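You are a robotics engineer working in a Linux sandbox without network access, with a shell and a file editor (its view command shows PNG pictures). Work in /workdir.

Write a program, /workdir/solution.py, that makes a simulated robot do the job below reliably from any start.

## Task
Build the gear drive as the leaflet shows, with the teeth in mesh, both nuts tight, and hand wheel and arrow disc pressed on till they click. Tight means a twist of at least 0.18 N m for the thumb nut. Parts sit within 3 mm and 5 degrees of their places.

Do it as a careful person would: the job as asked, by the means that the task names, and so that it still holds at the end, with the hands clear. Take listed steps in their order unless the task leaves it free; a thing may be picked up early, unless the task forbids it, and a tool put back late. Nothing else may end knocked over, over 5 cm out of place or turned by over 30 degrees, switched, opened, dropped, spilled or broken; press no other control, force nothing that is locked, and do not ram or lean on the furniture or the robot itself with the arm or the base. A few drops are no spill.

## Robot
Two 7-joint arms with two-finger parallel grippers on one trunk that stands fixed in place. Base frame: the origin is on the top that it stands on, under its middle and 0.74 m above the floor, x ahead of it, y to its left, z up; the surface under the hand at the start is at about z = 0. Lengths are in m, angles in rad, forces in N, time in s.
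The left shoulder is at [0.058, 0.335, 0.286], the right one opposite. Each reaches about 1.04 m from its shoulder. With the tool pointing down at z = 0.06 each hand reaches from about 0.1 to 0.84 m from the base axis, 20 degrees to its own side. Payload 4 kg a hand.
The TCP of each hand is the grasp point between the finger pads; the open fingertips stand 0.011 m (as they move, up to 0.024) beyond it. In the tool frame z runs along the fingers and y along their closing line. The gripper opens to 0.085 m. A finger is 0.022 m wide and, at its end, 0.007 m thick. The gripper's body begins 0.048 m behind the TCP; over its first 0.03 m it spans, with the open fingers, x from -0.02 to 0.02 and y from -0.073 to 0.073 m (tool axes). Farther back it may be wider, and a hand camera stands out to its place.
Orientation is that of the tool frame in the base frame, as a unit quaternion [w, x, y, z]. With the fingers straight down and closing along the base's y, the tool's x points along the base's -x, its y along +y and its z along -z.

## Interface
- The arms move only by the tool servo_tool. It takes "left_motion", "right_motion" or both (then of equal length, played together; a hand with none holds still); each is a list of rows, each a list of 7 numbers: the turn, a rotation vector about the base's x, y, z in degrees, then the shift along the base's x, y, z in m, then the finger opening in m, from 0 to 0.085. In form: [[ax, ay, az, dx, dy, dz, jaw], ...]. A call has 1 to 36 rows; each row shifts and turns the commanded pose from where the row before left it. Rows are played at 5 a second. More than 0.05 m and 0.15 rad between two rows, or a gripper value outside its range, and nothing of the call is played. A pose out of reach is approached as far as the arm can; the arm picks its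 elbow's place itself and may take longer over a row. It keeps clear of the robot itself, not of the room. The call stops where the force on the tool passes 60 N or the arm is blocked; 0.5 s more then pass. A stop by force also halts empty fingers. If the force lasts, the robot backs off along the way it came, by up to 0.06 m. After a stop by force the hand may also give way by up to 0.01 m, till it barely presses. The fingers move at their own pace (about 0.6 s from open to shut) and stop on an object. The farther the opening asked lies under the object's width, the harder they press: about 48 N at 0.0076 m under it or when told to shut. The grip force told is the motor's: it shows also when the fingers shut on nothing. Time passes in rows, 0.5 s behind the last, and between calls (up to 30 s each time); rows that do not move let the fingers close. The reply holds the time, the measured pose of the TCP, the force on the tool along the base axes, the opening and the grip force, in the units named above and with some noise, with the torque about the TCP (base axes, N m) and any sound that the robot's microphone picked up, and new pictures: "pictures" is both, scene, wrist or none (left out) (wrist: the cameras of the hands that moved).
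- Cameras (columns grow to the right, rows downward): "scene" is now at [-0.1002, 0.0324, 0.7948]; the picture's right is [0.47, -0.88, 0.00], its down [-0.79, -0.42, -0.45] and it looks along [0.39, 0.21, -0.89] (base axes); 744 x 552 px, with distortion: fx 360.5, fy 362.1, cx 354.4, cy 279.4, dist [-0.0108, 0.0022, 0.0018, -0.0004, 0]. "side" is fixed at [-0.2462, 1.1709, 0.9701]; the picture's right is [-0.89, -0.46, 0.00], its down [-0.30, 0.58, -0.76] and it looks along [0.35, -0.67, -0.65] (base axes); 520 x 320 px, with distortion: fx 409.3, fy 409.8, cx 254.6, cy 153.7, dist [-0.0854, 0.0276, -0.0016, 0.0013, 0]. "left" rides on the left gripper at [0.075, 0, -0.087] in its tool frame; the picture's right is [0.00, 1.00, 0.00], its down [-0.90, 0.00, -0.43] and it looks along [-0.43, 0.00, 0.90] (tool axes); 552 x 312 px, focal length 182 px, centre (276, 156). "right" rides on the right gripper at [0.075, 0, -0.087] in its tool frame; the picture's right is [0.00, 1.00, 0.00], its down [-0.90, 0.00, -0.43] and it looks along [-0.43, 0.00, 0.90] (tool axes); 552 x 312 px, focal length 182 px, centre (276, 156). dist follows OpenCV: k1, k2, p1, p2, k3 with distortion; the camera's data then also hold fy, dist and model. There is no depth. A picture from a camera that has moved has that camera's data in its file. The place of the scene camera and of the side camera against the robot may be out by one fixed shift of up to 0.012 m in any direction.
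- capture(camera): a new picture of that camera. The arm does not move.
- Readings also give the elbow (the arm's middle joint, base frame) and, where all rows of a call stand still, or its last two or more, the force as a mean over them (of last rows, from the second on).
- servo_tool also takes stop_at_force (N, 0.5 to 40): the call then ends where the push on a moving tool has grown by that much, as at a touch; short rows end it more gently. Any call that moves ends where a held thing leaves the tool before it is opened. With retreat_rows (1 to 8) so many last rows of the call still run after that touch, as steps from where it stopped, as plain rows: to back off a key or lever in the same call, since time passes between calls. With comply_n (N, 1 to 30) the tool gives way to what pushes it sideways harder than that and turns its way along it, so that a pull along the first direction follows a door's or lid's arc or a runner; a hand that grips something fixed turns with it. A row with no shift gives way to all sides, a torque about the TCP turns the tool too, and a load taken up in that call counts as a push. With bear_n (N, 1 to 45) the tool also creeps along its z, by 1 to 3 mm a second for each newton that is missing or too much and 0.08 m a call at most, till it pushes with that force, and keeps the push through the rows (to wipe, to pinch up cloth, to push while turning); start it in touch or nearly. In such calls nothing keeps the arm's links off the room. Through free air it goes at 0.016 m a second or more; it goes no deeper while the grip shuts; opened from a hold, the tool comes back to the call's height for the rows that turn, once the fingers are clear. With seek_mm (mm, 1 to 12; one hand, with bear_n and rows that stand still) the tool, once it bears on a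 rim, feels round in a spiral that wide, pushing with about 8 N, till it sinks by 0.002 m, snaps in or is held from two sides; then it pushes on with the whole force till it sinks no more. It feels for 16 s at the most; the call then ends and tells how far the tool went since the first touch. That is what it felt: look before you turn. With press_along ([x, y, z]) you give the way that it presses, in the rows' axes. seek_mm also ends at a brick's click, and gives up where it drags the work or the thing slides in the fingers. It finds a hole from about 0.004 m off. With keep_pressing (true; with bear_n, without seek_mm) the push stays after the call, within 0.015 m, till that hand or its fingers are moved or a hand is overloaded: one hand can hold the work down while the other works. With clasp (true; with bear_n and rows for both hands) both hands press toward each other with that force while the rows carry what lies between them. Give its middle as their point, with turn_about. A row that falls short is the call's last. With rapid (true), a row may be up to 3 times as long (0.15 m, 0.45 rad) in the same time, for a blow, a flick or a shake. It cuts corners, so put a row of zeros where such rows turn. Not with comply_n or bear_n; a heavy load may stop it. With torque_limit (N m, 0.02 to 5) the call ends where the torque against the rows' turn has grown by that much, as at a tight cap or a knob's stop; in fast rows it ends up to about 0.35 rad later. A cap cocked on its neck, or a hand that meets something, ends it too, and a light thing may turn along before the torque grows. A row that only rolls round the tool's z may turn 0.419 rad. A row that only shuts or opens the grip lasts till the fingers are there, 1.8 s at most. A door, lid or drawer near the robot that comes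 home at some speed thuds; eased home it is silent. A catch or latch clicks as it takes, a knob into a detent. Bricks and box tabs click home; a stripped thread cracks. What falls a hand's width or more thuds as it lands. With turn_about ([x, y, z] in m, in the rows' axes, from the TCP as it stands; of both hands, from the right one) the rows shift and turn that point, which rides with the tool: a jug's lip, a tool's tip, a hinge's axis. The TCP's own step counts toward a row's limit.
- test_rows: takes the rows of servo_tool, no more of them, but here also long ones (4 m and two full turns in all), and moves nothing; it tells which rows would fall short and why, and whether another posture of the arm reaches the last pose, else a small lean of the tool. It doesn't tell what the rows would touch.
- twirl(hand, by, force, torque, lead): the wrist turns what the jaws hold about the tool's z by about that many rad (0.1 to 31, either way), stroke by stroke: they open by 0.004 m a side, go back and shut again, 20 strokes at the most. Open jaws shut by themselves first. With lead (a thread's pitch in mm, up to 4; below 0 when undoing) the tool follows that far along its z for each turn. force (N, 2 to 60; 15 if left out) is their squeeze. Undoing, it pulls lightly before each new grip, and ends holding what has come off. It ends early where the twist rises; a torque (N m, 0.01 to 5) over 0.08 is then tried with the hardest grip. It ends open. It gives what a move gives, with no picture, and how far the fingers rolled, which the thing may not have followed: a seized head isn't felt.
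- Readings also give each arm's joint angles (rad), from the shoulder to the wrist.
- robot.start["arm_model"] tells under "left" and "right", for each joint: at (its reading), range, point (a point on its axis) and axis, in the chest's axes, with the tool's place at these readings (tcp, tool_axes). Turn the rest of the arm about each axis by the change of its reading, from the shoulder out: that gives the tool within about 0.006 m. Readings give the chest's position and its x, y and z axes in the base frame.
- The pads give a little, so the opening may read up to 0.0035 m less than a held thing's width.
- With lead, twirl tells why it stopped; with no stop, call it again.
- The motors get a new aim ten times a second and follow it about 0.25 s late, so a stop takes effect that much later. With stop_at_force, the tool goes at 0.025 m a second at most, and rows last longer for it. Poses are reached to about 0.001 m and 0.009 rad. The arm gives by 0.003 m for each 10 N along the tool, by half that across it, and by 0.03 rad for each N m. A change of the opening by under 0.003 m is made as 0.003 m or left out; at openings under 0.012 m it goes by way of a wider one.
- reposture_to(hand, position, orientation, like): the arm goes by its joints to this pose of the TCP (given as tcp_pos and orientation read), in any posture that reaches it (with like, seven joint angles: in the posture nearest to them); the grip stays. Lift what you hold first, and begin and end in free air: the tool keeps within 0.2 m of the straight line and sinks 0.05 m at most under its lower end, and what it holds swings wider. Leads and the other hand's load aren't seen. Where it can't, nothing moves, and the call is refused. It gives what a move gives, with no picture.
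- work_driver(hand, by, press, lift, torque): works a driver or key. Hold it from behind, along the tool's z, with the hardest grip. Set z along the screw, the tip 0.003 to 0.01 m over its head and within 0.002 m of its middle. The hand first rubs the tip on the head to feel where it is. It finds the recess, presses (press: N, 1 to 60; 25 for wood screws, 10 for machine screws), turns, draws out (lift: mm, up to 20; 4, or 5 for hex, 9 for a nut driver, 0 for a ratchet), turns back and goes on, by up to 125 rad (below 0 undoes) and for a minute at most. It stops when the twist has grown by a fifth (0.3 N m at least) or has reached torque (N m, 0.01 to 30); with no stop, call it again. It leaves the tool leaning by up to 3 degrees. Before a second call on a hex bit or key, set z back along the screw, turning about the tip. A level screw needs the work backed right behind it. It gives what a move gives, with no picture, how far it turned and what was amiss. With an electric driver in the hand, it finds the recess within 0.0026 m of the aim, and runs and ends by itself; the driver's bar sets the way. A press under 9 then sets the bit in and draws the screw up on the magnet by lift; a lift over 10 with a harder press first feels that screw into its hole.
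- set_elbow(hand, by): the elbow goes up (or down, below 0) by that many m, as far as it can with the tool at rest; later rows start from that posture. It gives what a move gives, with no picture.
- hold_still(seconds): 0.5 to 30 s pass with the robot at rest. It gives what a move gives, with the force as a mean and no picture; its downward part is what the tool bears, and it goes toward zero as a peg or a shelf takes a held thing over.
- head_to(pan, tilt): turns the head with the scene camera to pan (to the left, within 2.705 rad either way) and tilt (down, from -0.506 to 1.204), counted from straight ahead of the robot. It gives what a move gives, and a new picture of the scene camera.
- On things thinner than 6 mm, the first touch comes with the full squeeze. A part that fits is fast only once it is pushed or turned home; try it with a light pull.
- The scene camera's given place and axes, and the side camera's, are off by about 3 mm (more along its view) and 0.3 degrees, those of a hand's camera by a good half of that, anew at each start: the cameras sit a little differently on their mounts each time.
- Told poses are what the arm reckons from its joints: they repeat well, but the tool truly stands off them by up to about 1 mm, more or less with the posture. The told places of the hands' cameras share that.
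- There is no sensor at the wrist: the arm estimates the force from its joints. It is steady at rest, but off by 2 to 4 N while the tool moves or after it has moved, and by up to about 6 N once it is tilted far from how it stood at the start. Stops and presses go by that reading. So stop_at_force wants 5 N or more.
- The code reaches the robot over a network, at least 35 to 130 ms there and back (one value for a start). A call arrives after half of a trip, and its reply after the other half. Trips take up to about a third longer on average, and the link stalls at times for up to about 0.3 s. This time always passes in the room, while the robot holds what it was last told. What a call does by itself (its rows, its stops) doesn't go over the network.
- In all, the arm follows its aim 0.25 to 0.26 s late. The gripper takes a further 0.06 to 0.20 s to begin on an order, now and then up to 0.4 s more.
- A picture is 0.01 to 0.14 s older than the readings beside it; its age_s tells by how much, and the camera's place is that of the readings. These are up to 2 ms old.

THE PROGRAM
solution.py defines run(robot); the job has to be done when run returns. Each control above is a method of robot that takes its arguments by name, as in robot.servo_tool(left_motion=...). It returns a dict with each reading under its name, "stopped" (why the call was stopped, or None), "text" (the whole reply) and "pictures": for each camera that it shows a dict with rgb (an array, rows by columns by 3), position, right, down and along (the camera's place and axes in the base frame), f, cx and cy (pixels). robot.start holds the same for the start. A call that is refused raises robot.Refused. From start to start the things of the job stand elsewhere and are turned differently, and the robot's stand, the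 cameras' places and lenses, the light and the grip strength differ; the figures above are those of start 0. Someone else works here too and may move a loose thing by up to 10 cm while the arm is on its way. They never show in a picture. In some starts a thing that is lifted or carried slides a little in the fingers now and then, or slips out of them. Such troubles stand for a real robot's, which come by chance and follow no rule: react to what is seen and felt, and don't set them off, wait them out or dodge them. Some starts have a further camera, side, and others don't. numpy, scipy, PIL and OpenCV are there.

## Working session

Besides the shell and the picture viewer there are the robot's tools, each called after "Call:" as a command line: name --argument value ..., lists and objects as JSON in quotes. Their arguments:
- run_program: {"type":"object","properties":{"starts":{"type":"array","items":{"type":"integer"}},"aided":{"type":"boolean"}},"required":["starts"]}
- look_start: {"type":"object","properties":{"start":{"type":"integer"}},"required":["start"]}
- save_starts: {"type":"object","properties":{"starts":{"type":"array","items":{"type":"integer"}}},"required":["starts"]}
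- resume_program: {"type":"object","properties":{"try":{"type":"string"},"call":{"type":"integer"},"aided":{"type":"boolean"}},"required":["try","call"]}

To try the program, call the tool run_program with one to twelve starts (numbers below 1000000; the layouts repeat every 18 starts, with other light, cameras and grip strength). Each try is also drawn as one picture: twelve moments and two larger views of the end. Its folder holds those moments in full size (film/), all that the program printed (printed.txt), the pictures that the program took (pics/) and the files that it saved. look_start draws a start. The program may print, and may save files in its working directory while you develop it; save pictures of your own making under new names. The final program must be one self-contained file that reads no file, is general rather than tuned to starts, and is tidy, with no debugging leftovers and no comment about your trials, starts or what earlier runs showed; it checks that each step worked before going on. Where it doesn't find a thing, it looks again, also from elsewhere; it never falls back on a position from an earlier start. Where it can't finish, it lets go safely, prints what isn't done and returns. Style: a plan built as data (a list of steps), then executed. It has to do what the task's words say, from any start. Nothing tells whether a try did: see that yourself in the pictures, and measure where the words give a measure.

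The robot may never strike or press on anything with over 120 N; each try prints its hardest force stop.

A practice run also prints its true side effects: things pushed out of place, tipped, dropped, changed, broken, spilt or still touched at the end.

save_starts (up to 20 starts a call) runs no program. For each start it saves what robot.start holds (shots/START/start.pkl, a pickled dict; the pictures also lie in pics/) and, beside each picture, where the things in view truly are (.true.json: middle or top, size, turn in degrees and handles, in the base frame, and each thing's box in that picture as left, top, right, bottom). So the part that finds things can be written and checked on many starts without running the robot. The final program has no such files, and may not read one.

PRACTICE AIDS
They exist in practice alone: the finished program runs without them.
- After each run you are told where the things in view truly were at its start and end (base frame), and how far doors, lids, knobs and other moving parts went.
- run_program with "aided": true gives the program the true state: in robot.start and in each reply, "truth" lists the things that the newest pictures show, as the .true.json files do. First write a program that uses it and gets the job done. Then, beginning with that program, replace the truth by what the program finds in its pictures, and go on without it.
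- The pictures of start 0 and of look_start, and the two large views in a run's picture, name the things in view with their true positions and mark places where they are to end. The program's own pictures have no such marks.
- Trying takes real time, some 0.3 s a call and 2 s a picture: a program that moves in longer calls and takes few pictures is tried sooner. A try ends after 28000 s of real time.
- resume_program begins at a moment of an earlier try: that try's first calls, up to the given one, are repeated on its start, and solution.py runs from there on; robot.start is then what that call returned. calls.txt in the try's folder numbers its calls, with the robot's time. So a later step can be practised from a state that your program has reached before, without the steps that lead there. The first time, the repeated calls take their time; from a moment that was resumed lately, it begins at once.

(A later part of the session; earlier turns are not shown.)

Call:
run_program --starts '[0,1,2,4,5,6,7,8,9,10,12,13]' --aided true

```text
start 0: the program ran to its end; ended at 768 s after 430 calls; force stops 0; side effects: none; picture: runs/012_start0/film.png
truly, at the start (base frame, m): gear drive bed middle [0.303, 0.323, 0.031], turned -154.0 degrees; red pinion middle [0.415, 0.58, 0.03], turned -90.0 degrees; yellow double gear middle [0.33, 0.5, 0.015], turned -90.0 degrees; green double gear middle [0.325, 0.582, 0.015], turned -90.0 degrees; blue gear middle [0.415, 0.502, 0.02], turned -90.0 degrees; short spacer middle [0.154, 0.49, 0.005], turned 146.0 degrees; short spacer middle [0.138, 0.541, 0.005], turned 74.0 degrees; tall spacer middle [0.22, 0.602, 0.015], turned 107.0 degrees; bridge bar middle [0.345, -0.046, 0.016], turned 0.0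 degrees; thumb nut middle [0.125, -0.029, 0.008], turned -85.0 degrees; thumb nut middle [0.116, 0.079, 0.008], turned -99.0 degrees; orange hand wheel middle [0.453, 0.075, 0.02], turned -157.0 degrees; black arrow disc middle [0.35, 0.022, 0.011], turned 0.0 degrees; fittings tray middle [0.345, 0.01, 0.007], turned -90.0 degrees; gear tray middle [0.33, 0.54, 0.006], turned -90.0 degrees; teal t-shirt middle [0.292, 0.838, 0.044], its own corners (two of the hem, then the upper outer ends) [[0.198, 0.83, 0.003], [0.302, 0.856, 0.002], [0.211, 0.709, 0.012], [0.223, 0.897, 0.001]], the middle of its top edge [0.402, 0.806, 0.005], 12% lying open
truly, at the end (base frame, m): gear drive bed middle [0.304, 0.323, 0.031], turned -154.0 degrees; red pinion middle [0.358, 0.35, 0.037], turned -76.0 degrees; yellow double gear middle [0.322, 0.332, 0.022], turned -111.0 degrees; green double gear middle [0.286, 0.315, 0.032], turned -126.0 degrees; blue gear middle [0.25, 0.297, 0.047], turned -28.0 degrees; short spacer middle [0.286, 0.315, 0.017], turned 93.0 degrees; short spacer middle [0.321, 0.332, 0.036], turned 43.0 degrees; tall spacer middle [0.25, 0.297, 0.022], turned 60.0 degrees; bridge bar middle [0.304, 0.324, 0.046], turned 26.0 degrees; thumb nut middle [0.205, 0.275, 0.056], turned -93.0 degrees; thumb nut middle [0.402, 0.372, 0.056], turned -178.0 degrees; orange hand wheel middle [0.358, 0.35, 0.067], turned -154.0 degrees; black arrow disc middle [0.25, 0.297, 0.058], turned -157.0 degrees; teal t-shirt middle [0.292, 0.838, 0.044], its own corners (two of the hem, then the upper outer ends) [[0.198, 0.83, 0.003], [0.302, 0.856, 0.002], [0.211, 0.709, 0.012], [0.223, 0.897, 0.001]], the middle of its top edge [0.402, 0.806, 0.005], 12% lying open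; gear tray middle [0.33, 0.54, 0.006], turned -90.0 degrees
00 p76]    hits 0.6 [(0.82, 355, 23), (-0.15, 8, -470)]
[  709 c400 p76]    elbow right [1.042, -0.967, 1.213, 1.681, 0.915, 1.798, -0.997]
[  719 c404 p76]    test_rows: [ 0.3  0.1  0.1  1.9 -0. ] right hand would fall short: row 25, 26, 27, 28, 29 (row 25: joint 1 at its end (1 is at the shoulder); short by 0.013 m and 0.0 rad; another posture of the arm reaches the last pose)
[  728 c406 p76]    at right [335.6  87.8 140.3] [108.   0.] cost 0.14 intr 0.000
[  728 c407 p77]    near [(0.86, 350, 21, 2)]
[  728 c407 p77]    resting level 0.005 flat 0.72 free 0.79 lean 2.8 [-0.4 -0.2 -2.4]
[  728 c407 p77]    elbow right [1.562, 0.796, 1.012, 1.59, -0.717, 1.168, -1.648]
[  734 c410 p77]    at right [350.6  21.7  64.1] [180.4   0. ] cost 0.19 intr 0.000
[  734 c411 p78]    again [ 0.3 -0.3] share 0.54
[  734 c411 p78]    resting level 0.005 flat 0.61 free 0.70 lean 1.6 [-0.  -0.1 -1.2]
[  734 c411 p78]    vs truth [ 0.7 -0.4  0. ] spin 0.4 lean 0/0 foot 0.005
[  737 c414 p79]    grip [ 0.3  0.  24. ] [ 0.5  0.5 24. ] w 0.042 share 0.47
[  746 c417 p79]    at right [251.1 296.2  95. ] [24.2 -0.4] cost 0.44 intr 0.000
[  746 c418 p80]    grip check [0.4 0.3 0. ] 1.5 w 0.042 share 0.42 slid [-0.5 -0.1  1.3] 0.51
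[  746 c418 p80]    vs truth [-0.2 -0.   0.1] spin 2.3 lean 1/0 foot 0.071
[  746 c418 p80]    bed check [ 0.4 -0.6] -0.12 share 0.55
[  748 c420 p80]    lowered gap -0.5 [ 0.3 -0.6]
[  751 c423 p81]    inspect [-0.5 -0.3 -1.4] -0.0 share 0.49
[  751 c423 p81]    vs truth [ 0.3  0.1 -1.1] spin 3.3 lean 0/0 foot 0.053
[  751 c423 p81] == press the arrow disc at +60 mm
[  752 c425 p81]    at right [250.  296.6  96.3] [26.1  0. ] cost 0.01 intr 0.000
[  754 c426 p81]    heard snap
[  754 c426 p81]    pressed 25 -0.4 [-1.3, -6.5, 23.3] snap
[  756 c428 p82]    inspect [-0.4 -0.4 -1. ] -0.9 share 0.44
[  756 c428 p82]    vs truth [ 0.2  0.1 -1. ] spin 2.1 lean 0/0 foot 0.052
[  756 c428 p82]    no route right [ 0.3  0.3  0.1  0.5 -0. ] [ 0.2 -0.7  0.3  1.9  0. ]
[  756 c428 p82]    no route right [ 0.3  0.3  0.1  0.5 -0. ] [ 0.3 -0.6  0.3  2.2  0. ]
[  756 c428 p82]    no route right [ 0.3  0.3  0.1  0.5 -0. ] [ 0.1 -0.7  0.3  1.7  0. ]
[  758 c429 p82]    !! time_s: 757.8
left_tcp_pos: [0.1934, 0.6961, 0.2953]
left_orientation: [-0.003, 0.82, 0.572, -0.001]
left_force: [0.1, -1.7, -1.4]
left_wrist_torque: [0.53, 0.21, 0.13]
left_width: 0.0853
left_finger_
[  768 c430 p82]    forced park right
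The gear drive is built.
[  768 c430 p82] real 1273 s, cpu 95 s

start 1: the program ran to its end; ended at 848 s after 481 calls; force stops 0; side effects: none; picture: runs/012_start1/film.png
truly, at the start (base frame, m): gear drive bed middle [0.253, -0.028, 0.031], turned -91.0 degrees; red pinion middle [0.415, 0.28, 0.03], turned -90.0 degrees; yellow double gear middle [0.33, 0.2, 0.015], turned -90.0 degrees; green double gear middle [0.325, 0.282, 0.015], turned -90.0 degrees; blue gear middle [0.415, 0.202, 0.02], turned -90.0 degrees; short spacer middle [0.141, 0.163, 0.005], turned -114.0 degrees; short spacer middle [0.052, 0.199, 0.005], turned -53.0 degrees; tall spacer middle [0.159, 0.215, 0.01], turned 15.0 degrees; bridge bar middle [0.345, -0.346, 0.016], turned 0.0 degrees; thumb nut middle [0.136, -0.23, 0.008], turned 148.0 degrees; thumb nut middle [0.152, -0.319, 0.008], turned -85.0 degrees; orange hand wheel middle [0.449, -0.227, 0.02], turned -51.0 degrees; black arrow disc middle [0.345, -0.252, 0.011], turned 29.0 degrees; fittings tray middle [0.345, -0.29, 0.007], turned -90.0 degrees; gear drive leaflet middle [0.6, -0.028, 0.133], turned -91.0 degrees; gear tray middle [0.33, 0.24, 0.006], turned -90.0 degrees
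truly, at the end (base frame, m): gear drive bed middle [0.253, -0.027, 0.031], turned -91.0 degrees; red pinion middle [0.254, 0.033, 0.037], turned -91.0 degrees; yellow double gear middle [0.253, -0.008, 0.022], turned -90.0 degrees; green double gear middle [0.252, -0.048, 0.032], turned -91.0 degrees; blue gear middle [0.252, -0.088, 0.047], turned -145.0 degrees; short spacer middle [0.253, -0.007, 0.036], turned -113.0 degrees; tall spacer middle [0.252, -0.087, 0.022], turned 14.0 degrees; bridge bar middle [0.253, -0.028, 0.046], turned -91.0 degrees; thumb nut middle [0.254, 0.083, 0.056], turned 12.0 degrees; thumb nut middle [0.252, -0.137, 0.056], turned -133.0 degrees; orange hand wheel middle [0.254, 0.033, 0.067], turned -90.0 degrees; black arrow disc middle [0.252, -0.088, 0.058], turned -89.0 degrees; teal t-shirt middle [0.292, 0.538, 0.044], its own corners (two of the hem, then the upper outer ends) [[0.198, 0.53, 0.003], [0.302, 0.556, 0.002], [0.211, 0.409, 0.012], [0.223, 0.597, 0.001]], the middle of its top edge [0.402, 0.506, 0.005], 12% lying open
 0. ] 5.6 w 0.0475 share 0.57 slid [ 0.8 -0.4 -0.9] 0.65
[  797 c444 p74]    vs truth [ 0.1 -0.8 -1.9] spin 1.6 lean 4/1 foot 0.073
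[  797 c444 p74]    bed check [0.7 0.5] 0.03 share 0.68
[  800 c446 p74]    lowered gap -1.9 [ 0.4 -0.5]
[  802 c449 p75]    inspect [ 0.9  0.3 -1.9] 1.9 share 0.79
[  802 c449 p75]    vs truth [-0.9 -1.2 -1.6] spin 1.2 lean 0/0 foot 0.053
[  802 c449 p75] == press the hand wheel at -60 mm
[  804 c451 p75]    at left [252.9  32.7  96. ] [89.5  0. ] cost 0.02 intr 0.000
[  806 c452 p75]    pressed 25 1.0 [-0.9, 0.7, 3.8] 
[  808 c453 p75]    heard snap
[  808 c453 p75]    pressed 40 -0.1 [-0.7, 0.1, 4.9] snap
[  809 c455 p76]    inspect [ 0.5 -0.  -1.9] 1.3 share 0.75
[  809 c455 p76]    vs truth [-1.2 -0.9 -1.9] spin 0.7 lean 0/0 foot 0.052
[  809 c455 p76] == mount the arrow disc at +60 mm
[  809 c455 p76]    hits 0.6 [(0.77, 350, -249), (0.37, -76, -18), (0.03, 131, -733), (-0.3, 390, -732)]
[  812 c457 p76]    at left [ 350.7 -181.8  139.8] [90.  0.] cost 0.13 intr 0.000
[  812 c458 p77]    near [(0.86, 344, -252, 2)]
[  812 c458 p77]    resting level 0.005 flat 0.75 free 0.85 lean 3.3 [-0.5  0.1 -2.8]
[  816 c460 p77]    at left [ 344.5 -252.9   64.1] [29.2  0. ] cost 0.16 intr 0.000
[  816 c461 p78]    again [-1.1  1.2] share 0.71
[  816 c461 p78]    resting level 0.005 flat 0.52 free 0.71 lean 5.5 [ 1.   1.1 -2.8]
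[  816 c461 p78]    vs truth [-1.7 -0.5  0. ] spin -2.5 lean 0/0 foot 0.005
[  820 c464 p79]    grip [ 0.1  0.  24. ] [ 0.8  0.  24. ] w 0.042 share 0.65
[  829 c467 p79]    at left [251.8 -88.1  95. ] [-87.4   0. ] cost 0.36 intr 0.000
[  829 c468 p80]    grip check [-0.5 -0.2  0. ] 2.3 w 0.042 share 0.47 slid [-0.7 -0.   1. ] 0.56
[  829 c468 p80]    vs truth [-0.5  2.2  0.4] spin -2.4 lean 1/0 foot 0.07
[  829 c468 p80]    bed check [-0.   0.1] 0.30 share 0.64
[  832 c470 p80]    lowered gap 0.2 [-1.2 -0.3]
[  834 c473 p81]    inspect [-0.1  0.1 -2.3] 0.1 share 0.73
[  834 c473 p81]    vs truth [-0.   0.8 -2. ] spin -0.5 lean 0/0 foot 0.053
[  834 c473 p81] == press the arrow disc at +60 mm
[  836 c475 p81]    at left [251.9 -87.3  96.3] [-90.4   0. ] cost 0.00 intr 0.000
[  838 c476 p81]    pressed 25 0.8 [0.3, 0.4, 3.0] 
[  840 c477 p81]    heard snap
[  840 c477 p81]    pressed 40 -0.4 [-0.6, -0.8, 4.5] snap
[  841 c479 p82]    inspect [-0.1  0.2 -2.3] 0.3 share 0.73
[  841 c479 p82]    vs truth [ 0.2  0.8 -2.3] spin -1.1 lean 0/0 foot 0.052
The gear drive is built.
[  848 c481 p82] real 1607 s, cpu 66 s

start 2: the program ran to its end; ended at 472 s after 304 calls; force stops 0; side effects: none; picture: runs/012_start2/film.png
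truly, at the start (base frame, m): gear drive bed middle [0.28, 0.299, 0.031], turned -2.0 degrees; red pinion middle [0.415, 0.58, 0.03], turned -90.0 degrees; yellow double gear middle [0.33, 0.5, 0.015], turned -90.0 degrees; green double gear middle [0.325, 0.582, 0.015], turned -90.0 degrees; blue gear middle [0.415, 0.502, 0.02], turned -90.0 degrees; short spacer middle [0.194, 0.482, 0.005], turned 177.0 degrees; short spacer middle [0.176, 0.552, 0.005], turned -79.0 degrees; tall spacer middle [0.081, 0.496, 0.01], turned -170.0 degrees; bridge bar middle [0.345, -0.046, 0.016], turned 0.0 degrees; thumb nut middle [0.109, 0.054, 0.008], turned 137.0 degrees; thumb nut middle [0.248, 0.091, 0.014], turned 163.0 degrees; orange hand wheel middle [0.437, 0.059, 0.02], turned -49.0 degrees; black arrow disc middle [0.333, 0.045, 0.011], turned -90.0 degrees; gear tray middle [0.33, 0.54, 0.006], turned -90.0 degrees; fittings tray middle [0.345, 0.01, 0.007], turned -90.0 degrees; gear drive leaflet middle [0.602, 0.266, 0.133], turned -89.0 degrees
truly, at the end (base frame, m): gear drive bed middle [0.28, 0.299, 0.031], turned -2.0 degrees; red pinion middle [0.22, 0.301, 0.037], turned -176.0 degrees; yellow double gear middle [0.26, 0.3, 0.022], turned -167.0 degrees; green double gear middle [0.3, 0.299, 0.032], turned -154.0 degrees; blue gear middle [0.34, 0.297, 0.047], turned -54.0 degrees; short spacer middle [0.26, 0.3, 0.036], turned -83.0 degrees; short spacer middle [0.3, 0.299, 0.017], turned -63.0 degrees; tall spacer middle [0.34, 0.298, 0.022], turned 170.0 degrees; bridge bar middle [0.28, 0.3, 0.046], turned -1.0 degrees; thumb nut middle [0.17, 0.303, 0.062], turned 136.0 degrees; thumb nut middle [0.248, 0.091, 0.014], turned 163.0 degrees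; orange hand wheel middle [0.437, 0.059, 0.02], turned -49.0 degrees; black arrow disc middle [0.333, 0.045, 0.011], turned -90.0 degrees; teal t-shirt middle [0.292, 0.838, 0.044], its own corners (two of the hem, then the upper outer ends) [[0.198, 0.83, 0.003], [0.302, 0.856, 0.002], [0.211, 0.709, 0.012], [0.223, 0.897, 0.001]], the middle of its top edge [0.402, 0.806, 0.005], 12% lying open; gear tray middle [0.297, 0.536, 0.006], turned -90.0 degrees
2, 2), (0.91, 107, 52, 2)]
[  447 c286 p72]    resting level 0.0 flat 0.88 free 0.97 lean 3.6 [-0.6  0.4  1.3]
[  450 c288 p72]    at right [120.6  53.7  63.7] [180.  15.] cost 0.59 intr 0.000
[  450 c289 p73]    again [1. 0.] share 0.84
[  450 c289 p73]    resting level 0.0 flat 0.74 free 0.84 lean 1.3 [-0.6  0.3 -1. ]
[  450 c289 p73]    vs truth [ 0.2 -0.2 -0.5] spin 0.0 lean 0/0 foot 0.0
[  454 c292 p74]    grip [ 4.7  0.  29.7] [ 5.1  0.2 29.6] w 0.026 share 0.80
[  458 c295 p74]    at right [172.9 302.4 100.9] [178.3  14.9] cost 0.01 intr 0.000
[  458 c296 p75]    grip check [-0.  0.  0.] 0.0 w 0.026 share 0.71 slid [ 0.   0.  -0.1] 0.71
[  458 c296 p75]    vs truth [ 1.4 -0.3  0.2] spin -0.0 lean 0/0 foot 0.071
[  458 c296 p75]    bed check [0.2 0.3] -0.09 share 0.74
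[  461 c298 p75]    lowered gap -0.3 [ 0.6 -0.1]
[  464 c301 p76]    inspect [ 0.1 -0.  -0.2] -0.0 share 0.78
[  464 c301 p76]    vs truth [ 0.4 -0.6  0.3] spin -0.0 lean 0/0 foot 0.055
[  464 c301 p76] == tighten the thumb nut at -110 mm
tighten the thumb nut at -110 mm: the left arm cannot get there
[  464 c301 p76] == tighten the thumb nut at -110 mm
tighten the thumb nut at -110 mm: the left arm cannot get there
[  464 c301 p76] == tighten the thumb nut at -110 mm
tighten the thumb nut at -110 mm: the left arm cannot get there
[  464 c301 p76] == tighten the thumb nut at -110 mm
tighten the thumb nut at -110 mm: the left arm cannot get there
[  464 c301 p76] == tighten the thumb nut at -110 mm
tighten the thumb nut at -110 mm: the left arm cannot get there
[  464 c301 p76] == tighten the thumb nut at -110 mm
tighten the thumb nut at -110 mm: the left arm cannot get there
[  464 c301 p76] == tighten the thumb nut at -110 mm
tighten the thumb nut at -110 mm: the left arm cannot get there
[  464 c301 p76] == tighten the thumb nut at -110 mm
tighten the thumb nut at -110 mm: the left arm cannot get there
[  464 c301 p76] == tighten the thumb nut at -110 mm
tighten the thumb nut at -110 mm: the left arm cannot get there
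[  464 c301 p76] == tighten the thumb nut at -110 mm
tighten the thumb nut at -110 mm: the left arm cannot get there
[  464 c301 p76]    no route right [0.2 0.3 0.1 3.1 0.3] [ 0.2 -0.7  0.3  1.9  0. ]
Not done: tighten the thumb nut at -110 mm; mount the thumb nut at +110 mm; tighten the thumb nut at +110 mm; mount the hand wheel at -60 mm; press the hand wheel at -60 mm; mount the arrow disc at +60 mm; press the arrow disc at +60 mm
[  472 c304 p76] real 607 s, cpu 62 s

start 4: the program ran to its end; ended at 764 s after 443 calls; force stops 0; side effects: none; picture: runs/012_start4/film.png
truly, at the start (base frame, m): gear drive bed middle [0.284, 0.111, 0.031], turned -38.0 degrees; red pinion middle [0.415, 0.38, 0.03], turned -90.0 degrees; yellow double gear middle [0.33, 0.3, 0.015], turned -90.0 degrees; green double gear middle [0.325, 0.382, 0.015], turned -90.0 degrees; blue gear middle [0.415, 0.302, 0.02], turned -90.0 degrees; short spacer middle [0.195, 0.354, 0.005], turned 65.0 degrees; short spacer middle [0.245, 0.34, 0.01], turned -90.0 degrees; tall spacer middle [0.175, 0.271, 0.01], turned 36.0 degrees; bridge bar middle [0.345, -0.246, 0.016], turned 0.0 degrees; thumb nut middle [0.163, -0.119, 0.008], turned -116.0 degrees; thumb nut middle [0.223, -0.179, 0.013], turned 31.0 degrees; orange hand wheel middle [0.385, -0.156, 0.02], turned -46.0 degrees; black arrow disc middle [0.304, -0.189, 0.011], turned -169.0 degrees; gear drive leaflet middle [0.598, 0.075, 0.133], turned -90.0 degrees; fittings tray middle [0.345, -0.19, 0.007], turned -90.0 degrees; gear tray middle [0.33, 0.34, 0.006], turned -90.0 degrees
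truly, at the end (base frame, m): gear drive bed middle [0.283, 0.11, 0.031], turned -38.0 degrees; red pinion middle [0.236, 0.148, 0.037], turned 16.0 degrees; yellow double gear middle [0.268, 0.122, 0.022], turned -53.0 degrees; green double gear middle [0.299, 0.098, 0.032], turned 170.0 degrees; blue gear middle [0.33, 0.073, 0.047], turned -93.0 degrees; short spacer middle [0.299, 0.098, 0.017], turned 45.0 degrees; short spacer middle [0.267, 0.123, 0.036], turned -20.0 degrees; bridge bar middle [0.283, 0.11, 0.046], turned -38.0 degrees; thumb nut middle [0.197, 0.178, 0.056], turned 159.0 degrees; thumb nut middle [0.37, 0.042, 0.056], turned -91.0 degrees; orange hand wheel middle [0.236, 0.148, 0.067], turned -39.0 degrees; black arrow disc middle [0.33, 0.073, 0.058], turned -41.0 degrees; teal t-shirt middle [0.292, 0.638, 0.044], its own corners (two of the hem, then the upper outer ends) [[0.198, 0.63, 0.003], [0.302, 0.656, 0.002], [0.211, 0.509, 0.012], [0.223, 0.697, 0.001]], the middle of its top edge [0.402, 0.606, 0.005], 12% lying open
07 p73]    at left [235.  148.4  95.7] [-218.1    0.3] cost 0.02 intr 0.000
[  719 c408 p74]    grip check [-0.3  0.2  0. ] 0.8 w 0.048 share 0.57 slid [-0.2  0.1  0.1] 0.56
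[  719 c408 p74]    vs truth [-0.3 -1.2 -0.2] spin 0.4 lean 0/0 foot 0.072
[  719 c408 p74]    bed check [-0.  -0.2] 0.53 share 0.47
[  722 c410 p74]    lowered gap -0.7 [ 0.6 -0.2]
[  724 c413 p75]    inspect [-0.4 -0.4 -0.4] -1.0 share 0.68
[  724 c413 p75]    vs truth [-0.9 -0.8 -0.1] spin -0.1 lean 0/0 foot 0.053
[  724 c413 p75] == press the hand wheel at -60 mm
[  726 c415 p75]    at left [235.7 147.2  96. ] [141.9   0. ] cost 0.00 intr 0.000
[  727 c416 p75]    heard snap
[  727 c416 p75]    pressed 25 0.4 [-1.1, -0.8, 1.5] snap
[  728 c418 p76]    inspect [-0.3 -0.4 -0.4] -0.8 share 0.66
[  728 c418 p76]    vs truth [-0.8 -0.9 -0.4] spin 0.1 lean 0/0 foot 0.052
[  728 c418 p76] == mount the arrow disc at +60 mm
[  728 c418 p76]    hits 0.6 [(0.82, 305, -186), (-0.43, 40, -648)]
[  733 c420 p76]    at left [ 250.7 -146.5  140.2] [144.   0.] cost 0.14 intr 0.000
[  733 c421 p77]    near [(0.87, 303, -188, 2), (0.87, 302, -189, 2)]
[  733 c421 p77]    resting level 0.005 flat 0.58 free 0.66 lean 15.8 [ 0.   1.9 -1.3]
[  739 c423 p77]    at left [ 302.8 -189.4   64.1] [8.4 0. ] cost 0.36 intr 0.000
[  739 c424 p78]    again [ 0. -0.] share 0.47
[  739 c424 p78]    resting level 0.005 flat 0.51 free 0.53 lean 0.6 [-0.   0.  -0.3]
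[  739 c424 p78]    vs truth [-1.2 -0.4  0. ] spin 0.8 lean 0/0 foot 0.005
[  742 c427 p79]    grip [ 0.8  0.  24.5] [ 0.7  0.1 24.5] w 0.042 share 0.54
[  749 c430 p79]    at left [329.6  73.8  95.5] [136.6   0. ] cost 0.43 intr 0.000
[  749 c431 p80]    grip check [ 0.  -0.1  0. ] 0.7 w 0.042 share 0.35 slid [-0.5 -0.1  1.2] 0.44
[  749 c431 p80]    vs truth [-0.2 -0.4 -0.2] spin 2.6 lean 0/0 foot 0.071
[  749 c431 p80]    bed check [ 0.  -0.1] 0.04 share 0.49
[  752 c433 p80]    lowered gap -0.9 [ 0.4 -0.1]
[  754 c436 p81]    inspect [-0.3 -0.1 -1. ] 0.1 share 0.44
[  754 c436 p81]    vs truth [-0.2 -0.6 -0.7] spin 3.1 lean 0/0 foot 0.053
[  754 c436 p81] == press the arrow disc at +60 mm
[  755 c438 p81]    at left [330.1  73.2  96.3] [141.9   0. ] cost 0.01 intr 0.000
[  757 c439 p81]    heard snap
[  757 c439 p81]    pressed 25 0.2 [-0.1, 1.4, 2.7] snap
[  758 c441 p82]    inspect [-0.2 -0.2 -1.1] -0.3 share 0.46
[  758 c441 p82]    vs truth [-0.2  0.1 -1.1] spin 2.7 lean 0/0 foot 0.052
The gear drive is built.
[  764 c443 p82] real 1303 s, cpu 66 s

start 5: the program ran to its end; ended at 2520 s after 1263 calls; force stops 0; side effects: none; picture: runs/012_start5/film.png
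truly, at the start (base frame, m): gear drive bed middle [0.264, 0.044, 0.031], turned -170.0 degrees; red pinion middle [0.415, 0.28, 0.03], turned -90.0 degrees; yellow double gear middle [0.33, 0.2, 0.015], turned -90.0 degrees; green double gear middle [0.325, 0.282, 0.015], turned -90.0 degrees; blue gear middle [0.415, 0.202, 0.02], turned -90.0 degrees; short spacer middle [0.196, 0.204, 0.005], turned -15.0 degrees; short spacer middle [0.113, 0.222, 0.005], turned -145.0 degrees; tall spacer middle [0.159, 0.193, 0.01], turned -89.0 degrees; bridge bar middle [0.345, -0.346, 0.016], turned 0.0 degrees; thumb nut middle [0.229, -0.222, 0.013], turned -54.0 degrees; thumb nut middle [0.143, -0.338, 0.008], turned -99.0 degrees; orange hand wheel middle [0.443, -0.224, 0.02], turned -60.0 degrees; black arrow disc middle [0.299, -0.22, 0.011], turned -41.0 degrees; gear drive leaflet middle [0.602, -0.055, 0.133], turned -91.0 degrees; gear tray middle [0.33, 0.24, 0.006], turned -90.0 degrees; fittings tray middle [0.345, -0.29, 0.007], turned -90.0 degrees
truly, at the end (base frame, m): gear drive bed middle [0.262, 0.047, 0.031], turned -171.0 degrees; red pinion middle [0.321, 0.057, 0.037], turned -3.0 degrees; yellow double gear middle [0.282, 0.051, 0.022], turned -128.0 degrees; green double gear middle [0.242, 0.045, 0.032], turned -17.0 degrees; blue gear middle [0.203, 0.039, 0.047], turned -47.0 degrees; short spacer middle [0.282, 0.051, 0.036], turned -6.0 degrees; short spacer middle [0.242, 0.045, 0.017], turned -12.0 degrees; tall spacer middle [0.203, 0.038, 0.022], turned -98.0 degrees; bridge bar middle [0.262, 0.048, 0.046], turned 9.0 degrees; thumb nut middle [0.37, 0.064, 0.056], turned -160.0 degrees; thumb nut middle [0.153, 0.031, 0.056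], turned -160.0 degrees; orange hand wheel middle [0.321, 0.057, 0.067], turned -170.0 degrees; black arrow disc middle [0.298, -0.221, 0.011], turned -44.0 degrees; teal t-shirt middle [0.292, 0.538, 0.044], its own corners (two of the hem, then the upper outer ends) [[0.198, 0.53, 0.003], [0.302, 0.556, 0.002], [0.211, 0.409, 0.012], [0.223, 0.597, 0.001]], the middle of its top edge [0.402, 0.506, 0.005], 12% lying open
-0.159, 1.271, 0.354]
[ 2422 c1221 p303]    unwinding right [1.335, -0.244, 2.47, 1.674, 0.162, 1.278, -0.124]
[ 2429 c1224 p303]    at right [ 381.2 -440.1  272.2] [108.   0.] cost 0.13 intr 0.000
[ 2429 c1225 p304]    hits 0.6 [(0.47, 263, 50), (0.44, 261, 47), (0.43, 461, -767), (0.41, -114, -383), (0.39, 86, 27)]
[ 2429 c1225 p304]    elbow right [1.693, -0.648, 1.41, 1.883, 0.649, 1.415, -1.695]
[ 2436 c1228 p304]    unwinding right [1.114, -0.316, 2.138, 1.676, 0.279, 1.304, -0.25]
[ 2444 c1231 p304]    at right [361.2 -90.1 272.2] [108.   0.] cost 0.13 intr 0.000
[ 2444 c1232 p305]    hits 0.6 [(0.47, 263, 50), (0.44, 261, 47), (0.43, 461, -767), (0.41, -114, -383), (0.4, 267, 33)]
[ 2444 c1232 p305]    elbow right [2.845, -0.513, 1.759, 1.749, 0.518, 1.325, -2.45]
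[ 2453 c1235 p305]    unwinding right [0.929, -0.583, 1.62, 1.686, 0.588, 1.443, -0.611]
[ 2461 c1238 p305]    at right [131.2 -90.1 272.2] [108.   0.] cost 0.13 intr 0.000
[ 2461 c1239 p306]    hits 0.6 [(0.47, 263, 50), (0.44, 261, 47), (0.43, 461, -767), (0.41, -114, -383), (0.41, 262, 30)]
[ 2461 c1239 p306]    hits 0.35 [(0.47, 263, 50), (0.44, 261, 47), (0.43, 461, -767), (0.41, -114, -383), (0.41, 262, 30)]
[ 2466 c1241 p306]    at right [259.4  82.2 133.3] [98.  0.] cost 0.03 intr 0.000
[ 2466 c1242 p307]    bed [216.   41.5  -1.4] -169.9907203943168 0.15447643806646122 [np.float32(-0.20095344), np.float32(0.051408812)]
[ 2474 c1244 p307]    at right [ 461.7 -735.2  133.3] [90.  0.] cost 0.02 intr 0.000
[ 2482 c1247 p308]    at right [-115.5 -451.1  137.3] [270.   0.] cost 4.21 intr 0.000
[ 2482 c1248 p309]    hits 0.35 [(0.47, 263, 50), (0.44, 261, 47), (0.43, 461, -767), (0.41, -114, -383), (0.41, 262, 30)]
[ 2482 c1248 p309]    elbow right [-1.265, 0.504, 1.763, 2.487, -0.668, 0.878, -1.187]
[ 2496 c1252 p309]    at right [ 55.8  86.8 137.3] [118.   0.] cost 1.63 intr 0.000
[ 2496 c1253 p310]    bed [ 18.4 -23.6   3.4] 103.20015684717806 0.06307311692385144 [np.float32(-0.08470195), np.float32(-0.3579091)]
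[ 2501 c1255 p310]    at right [ 49.5  87.  120. ] [220.  20.] cost 4.72 intr 0.000
[ 2501 c1256 p311]    bed [ -2.6 -61.4   3.2] 88.86246039246703 0.08825324058685988 [np.float32(0.18769279), np.float32(-0.111418895)]
[ 2508 c1258 p311]    at right [155.5 288.8 120. ] [342. -45.] cost 9.52 intr 0.000
mount the arrow disc at +60 mm: the bed is nowhere to be seen
Not done: mount the arrow disc at +60 mm; press the arrow disc at +60 mm
[ 2520 c1263 p312] real 3315 s, cpu 646 s

start 6: the program ran to its end; ended at 752 s after 432 calls; force stops 0; side effects: none; picture: runs/012_start6/film.png
truly, at the start (base frame, m): gear drive bed middle [0.365, 0.247, 0.031], turned 18.0 degrees; red pinion middle [0.633, 0.4, 0.03], turned -135.0 degrees; yellow double gear middle [0.516, 0.403, 0.015], turned -135.0 degrees; green double gear middle [0.571, 0.465, 0.015], turned -135.0 degrees; blue gear middle [0.578, 0.344, 0.02], turned -135.0 degrees; short spacer middle [0.425, 0.552, 0.005], turned -176.0 degrees; short spacer middle [0.368, 0.53, 0.005], turned 176.0 degrees; tall spacer middle [0.46, 0.501, 0.015], turned -163.0 degrees; bridge bar middle [0.138, 0.007, 0.016], turned -45.0 degrees; thumb nut middle [0.092, 0.256, 0.008], turned -35.0 degrees; thumb nut middle [0.14, 0.179, 0.013], turned 23.0 degrees; orange hand wheel middle [0.263, -0.007, 0.02], turned 50.0 degrees; black arrow disc middle [0.203, 0.051, 0.011], turned 9.0 degrees; gear drive leaflet middle [0.548, 0.047, 0.133], turned -136.0 degrees; fittings tray middle [0.178, 0.046, 0.007], turned -135.0 degrees; gear tray middle [0.544, 0.431, 0.006], turned -135.0 degrees
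truly, at the end (base frame, m): gear drive bed middle [0.364, 0.246, 0.031], turned 18.0 degrees; red pinion middle [0.307, 0.227, 0.037], turned -132.0 degrees; yellow double gear middle [0.345, 0.24, 0.022], turned -144.0 degrees; green double gear middle [0.383, 0.253, 0.032], turned -134.0 degrees; blue gear middle [0.421, 0.265, 0.047], turned 145.0 degrees; short spacer middle [0.383, 0.253, 0.017], turned 92.0 degrees; short spacer middle [0.345, 0.24, 0.036], turned 177.0 degrees; tall spacer middle [0.421, 0.265, 0.022], turned -162.0 degrees; bridge bar middle [0.364, 0.246, 0.046], turned 18.0 degrees; thumb nut middle [0.26, 0.212, 0.056], turned -43.0 degrees; thumb nut middle [0.469, 0.281, 0.056], turned 80.0 degrees; orange hand wheel middle [0.307, 0.227, 0.067], turned 19.0 degrees; black arrow disc middle [0.421, 0.265, 0.058], turned 21.0 degrees
229.2 100.7] [ 37.  -15.3] cost 0.40 intr 0.000
[  704 c397 p73]    grip check [-0.  -0.1 -0. ] 0.1 w 0.0475 share 0.72 slid [-0.2 -0.1  0.2] 0.73
[  704 c397 p73]    vs truth [-0.2  0.1 -0.3] spin -0.7 lean 0/1 foot 0.07
[  704 c397 p73]    bed check [-0.1  0.2] 0.11 share 0.73
[  708 c399 p73]    lowered gap -0.4 [ 0.4 -0.6]
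[  710 c402 p74]    inspect [ 0.2 -0.1  0.3] 1.4 share 0.77
[  710 c402 p74]    vs truth [-0.2  0.3  0.6] spin 0.8 lean 0/0 foot 0.053
[  710 c402 p74] == press the hand wheel at -60 mm
[  712 c404 p74]    at left [306.6 227.3  96. ] [18.4  0. ] cost 0.05 intr 0.000
[  714 c405 p74]    heard snap
[  714 c405 p74]    pressed 25 0.2 [1.5, 0.8, 3.2] snap
[  715 c407 p75]    inspect [ 0.   0.  -0.4] 1.4 share 0.78
[  715 c407 p75]    vs truth [-0.4  0.3 -0.4] spin 0.8 lean 0/0 foot 0.052
[  715 c407 p75] == mount the arrow disc at +60 mm
[  715 c407 p75]    hits 0.6 [(0.9, 202, 50), (0.87, 203, 50), (0.86, 206, 55), (0.66, 143, 188), (0.46, -9, -50)]
[  723 c409 p75]    at left [267.4  71.5 140.1] [18.  0.] cost 0.14 intr 0.000
[  723 c410 p76]    near [(0.89, 202, 51, 2), (0.88, 203, 51, 2)]
[  723 c410 p76]    resting level 0.005 flat 0.74 free 0.78 lean 2.0 [-0.2  0.3 -1.2]
[  725 c412 p76]    at left [202.6  51.1  64.1] [9.8 0. ] cost 0.02 intr 0.000
[  725 c413 p77]    again [-0.4 -0. ] share 0.74
[  725 c413 p77]    resting level 0.005 flat 0.72 free 0.77 lean 1.7 [ 0.4  0.2 -0.9]
[  725 c413 p77]    vs truth [-0.7  0.1  0. ] spin -0.9 lean 0/0 foot 0.005
[  728 c416 p78]    grip [ 0.8  0.  23.8] [ 1.3 -0.3 23.8] w 0.042 share 0.69
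[  734 c419 p78]    at left [421.5 265.9  94.8] [22. -0.] cost 0.10 intr 0.000
[  734 c420 p79]    grip check [-0.  -0.1 -0. ] 0.1 w 0.042 share 0.53 slid [-0.4  0.   0.7] 0.59
[  734 c420 p79]    vs truth [-0.9  0.4 -0.3] spin -2.7 lean 0/0 foot 0.071
[  734 c420 p79]    bed check [-0.1 -0. ] -0.06 share 0.70
[  737 c422 p79]    lowered gap -0.6 [ 0.7 -0.3]
[  739 c425 p80]    inspect [ 0.5  0.2 -0.1] 0.1 share 0.64
[  739 c425 p80]    vs truth [-0.2 -0.5  0.2] spin -2.7 lean 0/0 foot 0.053
[  739 c425 p80] == press the arrow disc at +60 mm
[  741 c427 p80]    at left [420.4 265.1  96.3] [18.4  0. ] cost 0.01 intr 0.000
[  743 c428 p80]    heard snap
[  743 c428 p80]    pressed 25 0.0 [-0.2, 1.0, 4.6] snap
[  744 c430 p81]    inspect [ 0.6 -0.  -0.4] 0.6 share 0.63
[  744 c430 p81]    vs truth [-0.   0.2 -0.4] spin -2.0 lean 0/0 foot 0.052
The gear drive is built.
[  752 c432 p81] real 1403 s, cpu 79 s

start 7: the program ran to its end; ended at 687 s after 409 calls; force stops 0; side effects: none; picture: runs/012_start7/film.png
truly, at the start (base frame, m): gear drive bed middle [0.253, 0.032, 0.031], turned -174.0 degrees; red pinion middle [0.365, 0.28, 0.03], turned -90.0 degrees; yellow double gear middle [0.28, 0.2, 0.015], turned -90.0 degrees; green double gear middle [0.275, 0.282, 0.015], turned -90.0 degrees; blue gear middle [0.365, 0.202, 0.02], turned -90.0 degrees; short spacer middle [0.142, 0.276, 0.005], turned -31.0 degrees; short spacer middle [0.028, 0.203, 0.005], turned -151.0 degrees; tall spacer middle [0.181, 0.215, 0.015], turned 31.0 degrees; bridge bar middle [0.295, -0.346, 0.016], turned 0.0 degrees; thumb nut middle [0.055, -0.22, 0.008], turned 81.0 degrees; thumb nut middle [0.185, -0.261, 0.013], turned 94.0 degrees; orange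 hand wheel middle [0.39, -0.275, 0.02], turned 113.0 degrees; black arrow disc middle [0.301, -0.286, 0.011], turned -54.0 degrees; gear drive leaflet middle [0.529, 0.031, 0.133], turned -90.0 degrees; fittings tray middle [0.295, -0.29, 0.007], turned -90.0 degrees; gear tray middle [0.28, 0.24, 0.006], turned -90.0 degrees
truly, at the end (base frame, m): gear drive bed middle [0.253, 0.033, 0.031], turned -174.0 degrees; red pinion middle [0.313, 0.04, 0.037], turned -78.0 degrees; yellow double gear middle [0.272, 0.035, 0.022], turned -34.0 degrees; green double gear middle [0.233, 0.031, 0.032], turned -6.0 degrees; blue gear middle [0.193, 0.027, 0.047], turned -43.0 degrees; short spacer middle [0.273, 0.035, 0.036], turned -53.0 degrees; tall spacer middle [0.193, 0.027, 0.022], turned 37.0 degrees; bridge bar middle [0.253, 0.034, 0.046], turned 6.0 degrees; thumb nut middle [0.362, 0.045, 0.056], turned -3.0 degrees; thumb nut middle [0.143, 0.021, 0.056], turned 30.0 degrees; orange hand wheel middle [0.313, 0.04, 0.067], turned -174.0 degrees; black arrow disc middle [0.193, 0.027, 0.058], turned -172.0 degrees; teal t-shirt middle [0.242, 0.538, 0.044], its own corners (two of the hem, then the upper outer ends) [[0.148, 0.53, 0.003], [0.252, 0.556, 0.002], [0.161, 0.409, 0.012], [0.173, 0.597, 0.001]], the middle of its top edge [0.352, 0.506, 0.005], 12% lying open
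6]    grip check [-0.1 -0.   0. ] 0.1 w 0.0476 share 0.52 slid [-0.5 -0.   1. ] 0.63
[  636 c372 p76]    vs truth [ 0.8  0.1 -0.4] spin -0.1 lean 0/0 foot 0.07
[  636 c372 p76]    bed check [ 1.2 -0.9] -0.08 share 0.76
[  639 c374 p76]    lowered gap 0.3 [-0.4 -0.1]
[  642 c377 p77]    inspect [ 0.2  0.2 -0.4] -0.4 share 0.76
[  642 c377 p77]    vs truth [-0.2  0.2 -0.1] spin -0.4 lean 0/0 foot 0.053
[  642 c377 p77] == press the hand wheel at -60 mm
[  644 c379 p77]    at left [312.   39.3  96. ] [-173.8    0. ] cost 0.04 intr 0.000
[  646 c380 p77]    pressed 25 1.3 [-0.2, -0.9, 4.5] 
[  648 c381 p77]    heard snap
[  648 c381 p77]    pressed 40 0.4 [0.2, 0.5, 4.6] snap
[  649 c383 p78]    inspect [ 0.1 -0.  -0.6] -0.3 share 0.71
[  649 c383 p78]    vs truth [-0.1 -0.6 -0.6] spin -0.1 lean 0/0 foot 0.052
[  649 c383 p78] == mount the arrow disc at +60 mm
[  649 c383 p78]    hits 0.6 [(0.81, 303, -285)]
[  654 c385 p78]    at left [ 236.3 -285.1  139.8] [180.   0.] cost 0.15 intr 0.000
[  654 c386 p79]    near [(0.88, 301, -286, 2), (0.87, 299, -286, 2)]
[  654 c386 p79]    resting level 0.005 flat 0.80 free 0.85 lean 7.2 [-0.9 -0.7 -1.9]
[  657 c388 p79]    at left [ 300.3 -286.1   64.1] [126.   0.] cost 0.14 intr 0.000
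[  657 c389 p80]    again [ 0.6 -0.1] share 0.76
[  657 c389 p80]    resting level 0.005 flat 0.73 free 0.84 lean 0.0 [-0.2  0.3 -1.3]
[  657 c389 p80]    vs truth [-0.6 -0.4  0. ] spin 0.9 lean 0/0 foot 0.005
[  660 c392 p81]    grip [ 0.1  0.  24.4] [ 0.9  0.3 24.4] w 0.042 share 0.63
[  667 c395 p81]    at left [193.7  26.1  95.4] [ 3.7 -0.1] cost 0.36 intr 0.000
[  667 c396 p82]    grip check [-0.2 -0.  -0. ] 7.7 w 0.0416 share 0.55 slid [-0.7 -0.2  1. ] 0.61
[  667 c396 p82]    vs truth [-0.9  0.7 -0.1] spin -6.5 lean 0/0 foot 0.071
[  667 c396 p82]    bed check [ 0.1 -0.5] -0.23 share 0.66
[  670 c398 p82]    lowered gap -0.1 [ 0.2 -0.5]
[  673 c401 p83]    inspect [-0.3  0.1 -1.3] 3.4 share 0.69
[  673 c401 p83]    vs truth [-1.1 -0.4 -1. ] spin 0.6 lean 0/0 foot 0.053
[  673 c401 p83] == press the arrow disc at +60 mm
[  674 c403 p83]    at left [192.6  26.6  96.3] [6.1 0. ] cost 0.02 intr 0.000
[  676 c404 p83]    pressed 25 1.1 [0.3, -0.5, 7.9] 
[  678 c405 p83]    heard snap
[  678 c405 p83]    pressed 40 0.0 [-1.4, -1.7, 3.9] snap
[  679 c407 p84]    inspect [-0.3 -0.6 -1.4] 2.7 share 0.67
[  679 c407 p84]    vs truth [-0.2  0.3 -1.4] spin 0.8 lean 0/0 foot 0.052
The gear drive is built.
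[  687 c409 p84] real 1229 s, cpu 67 s

start 8: the program ran to its end; ended at 334 s after 216 calls; force stops 0; side effects: none; picture: runs/012_start8/film.png
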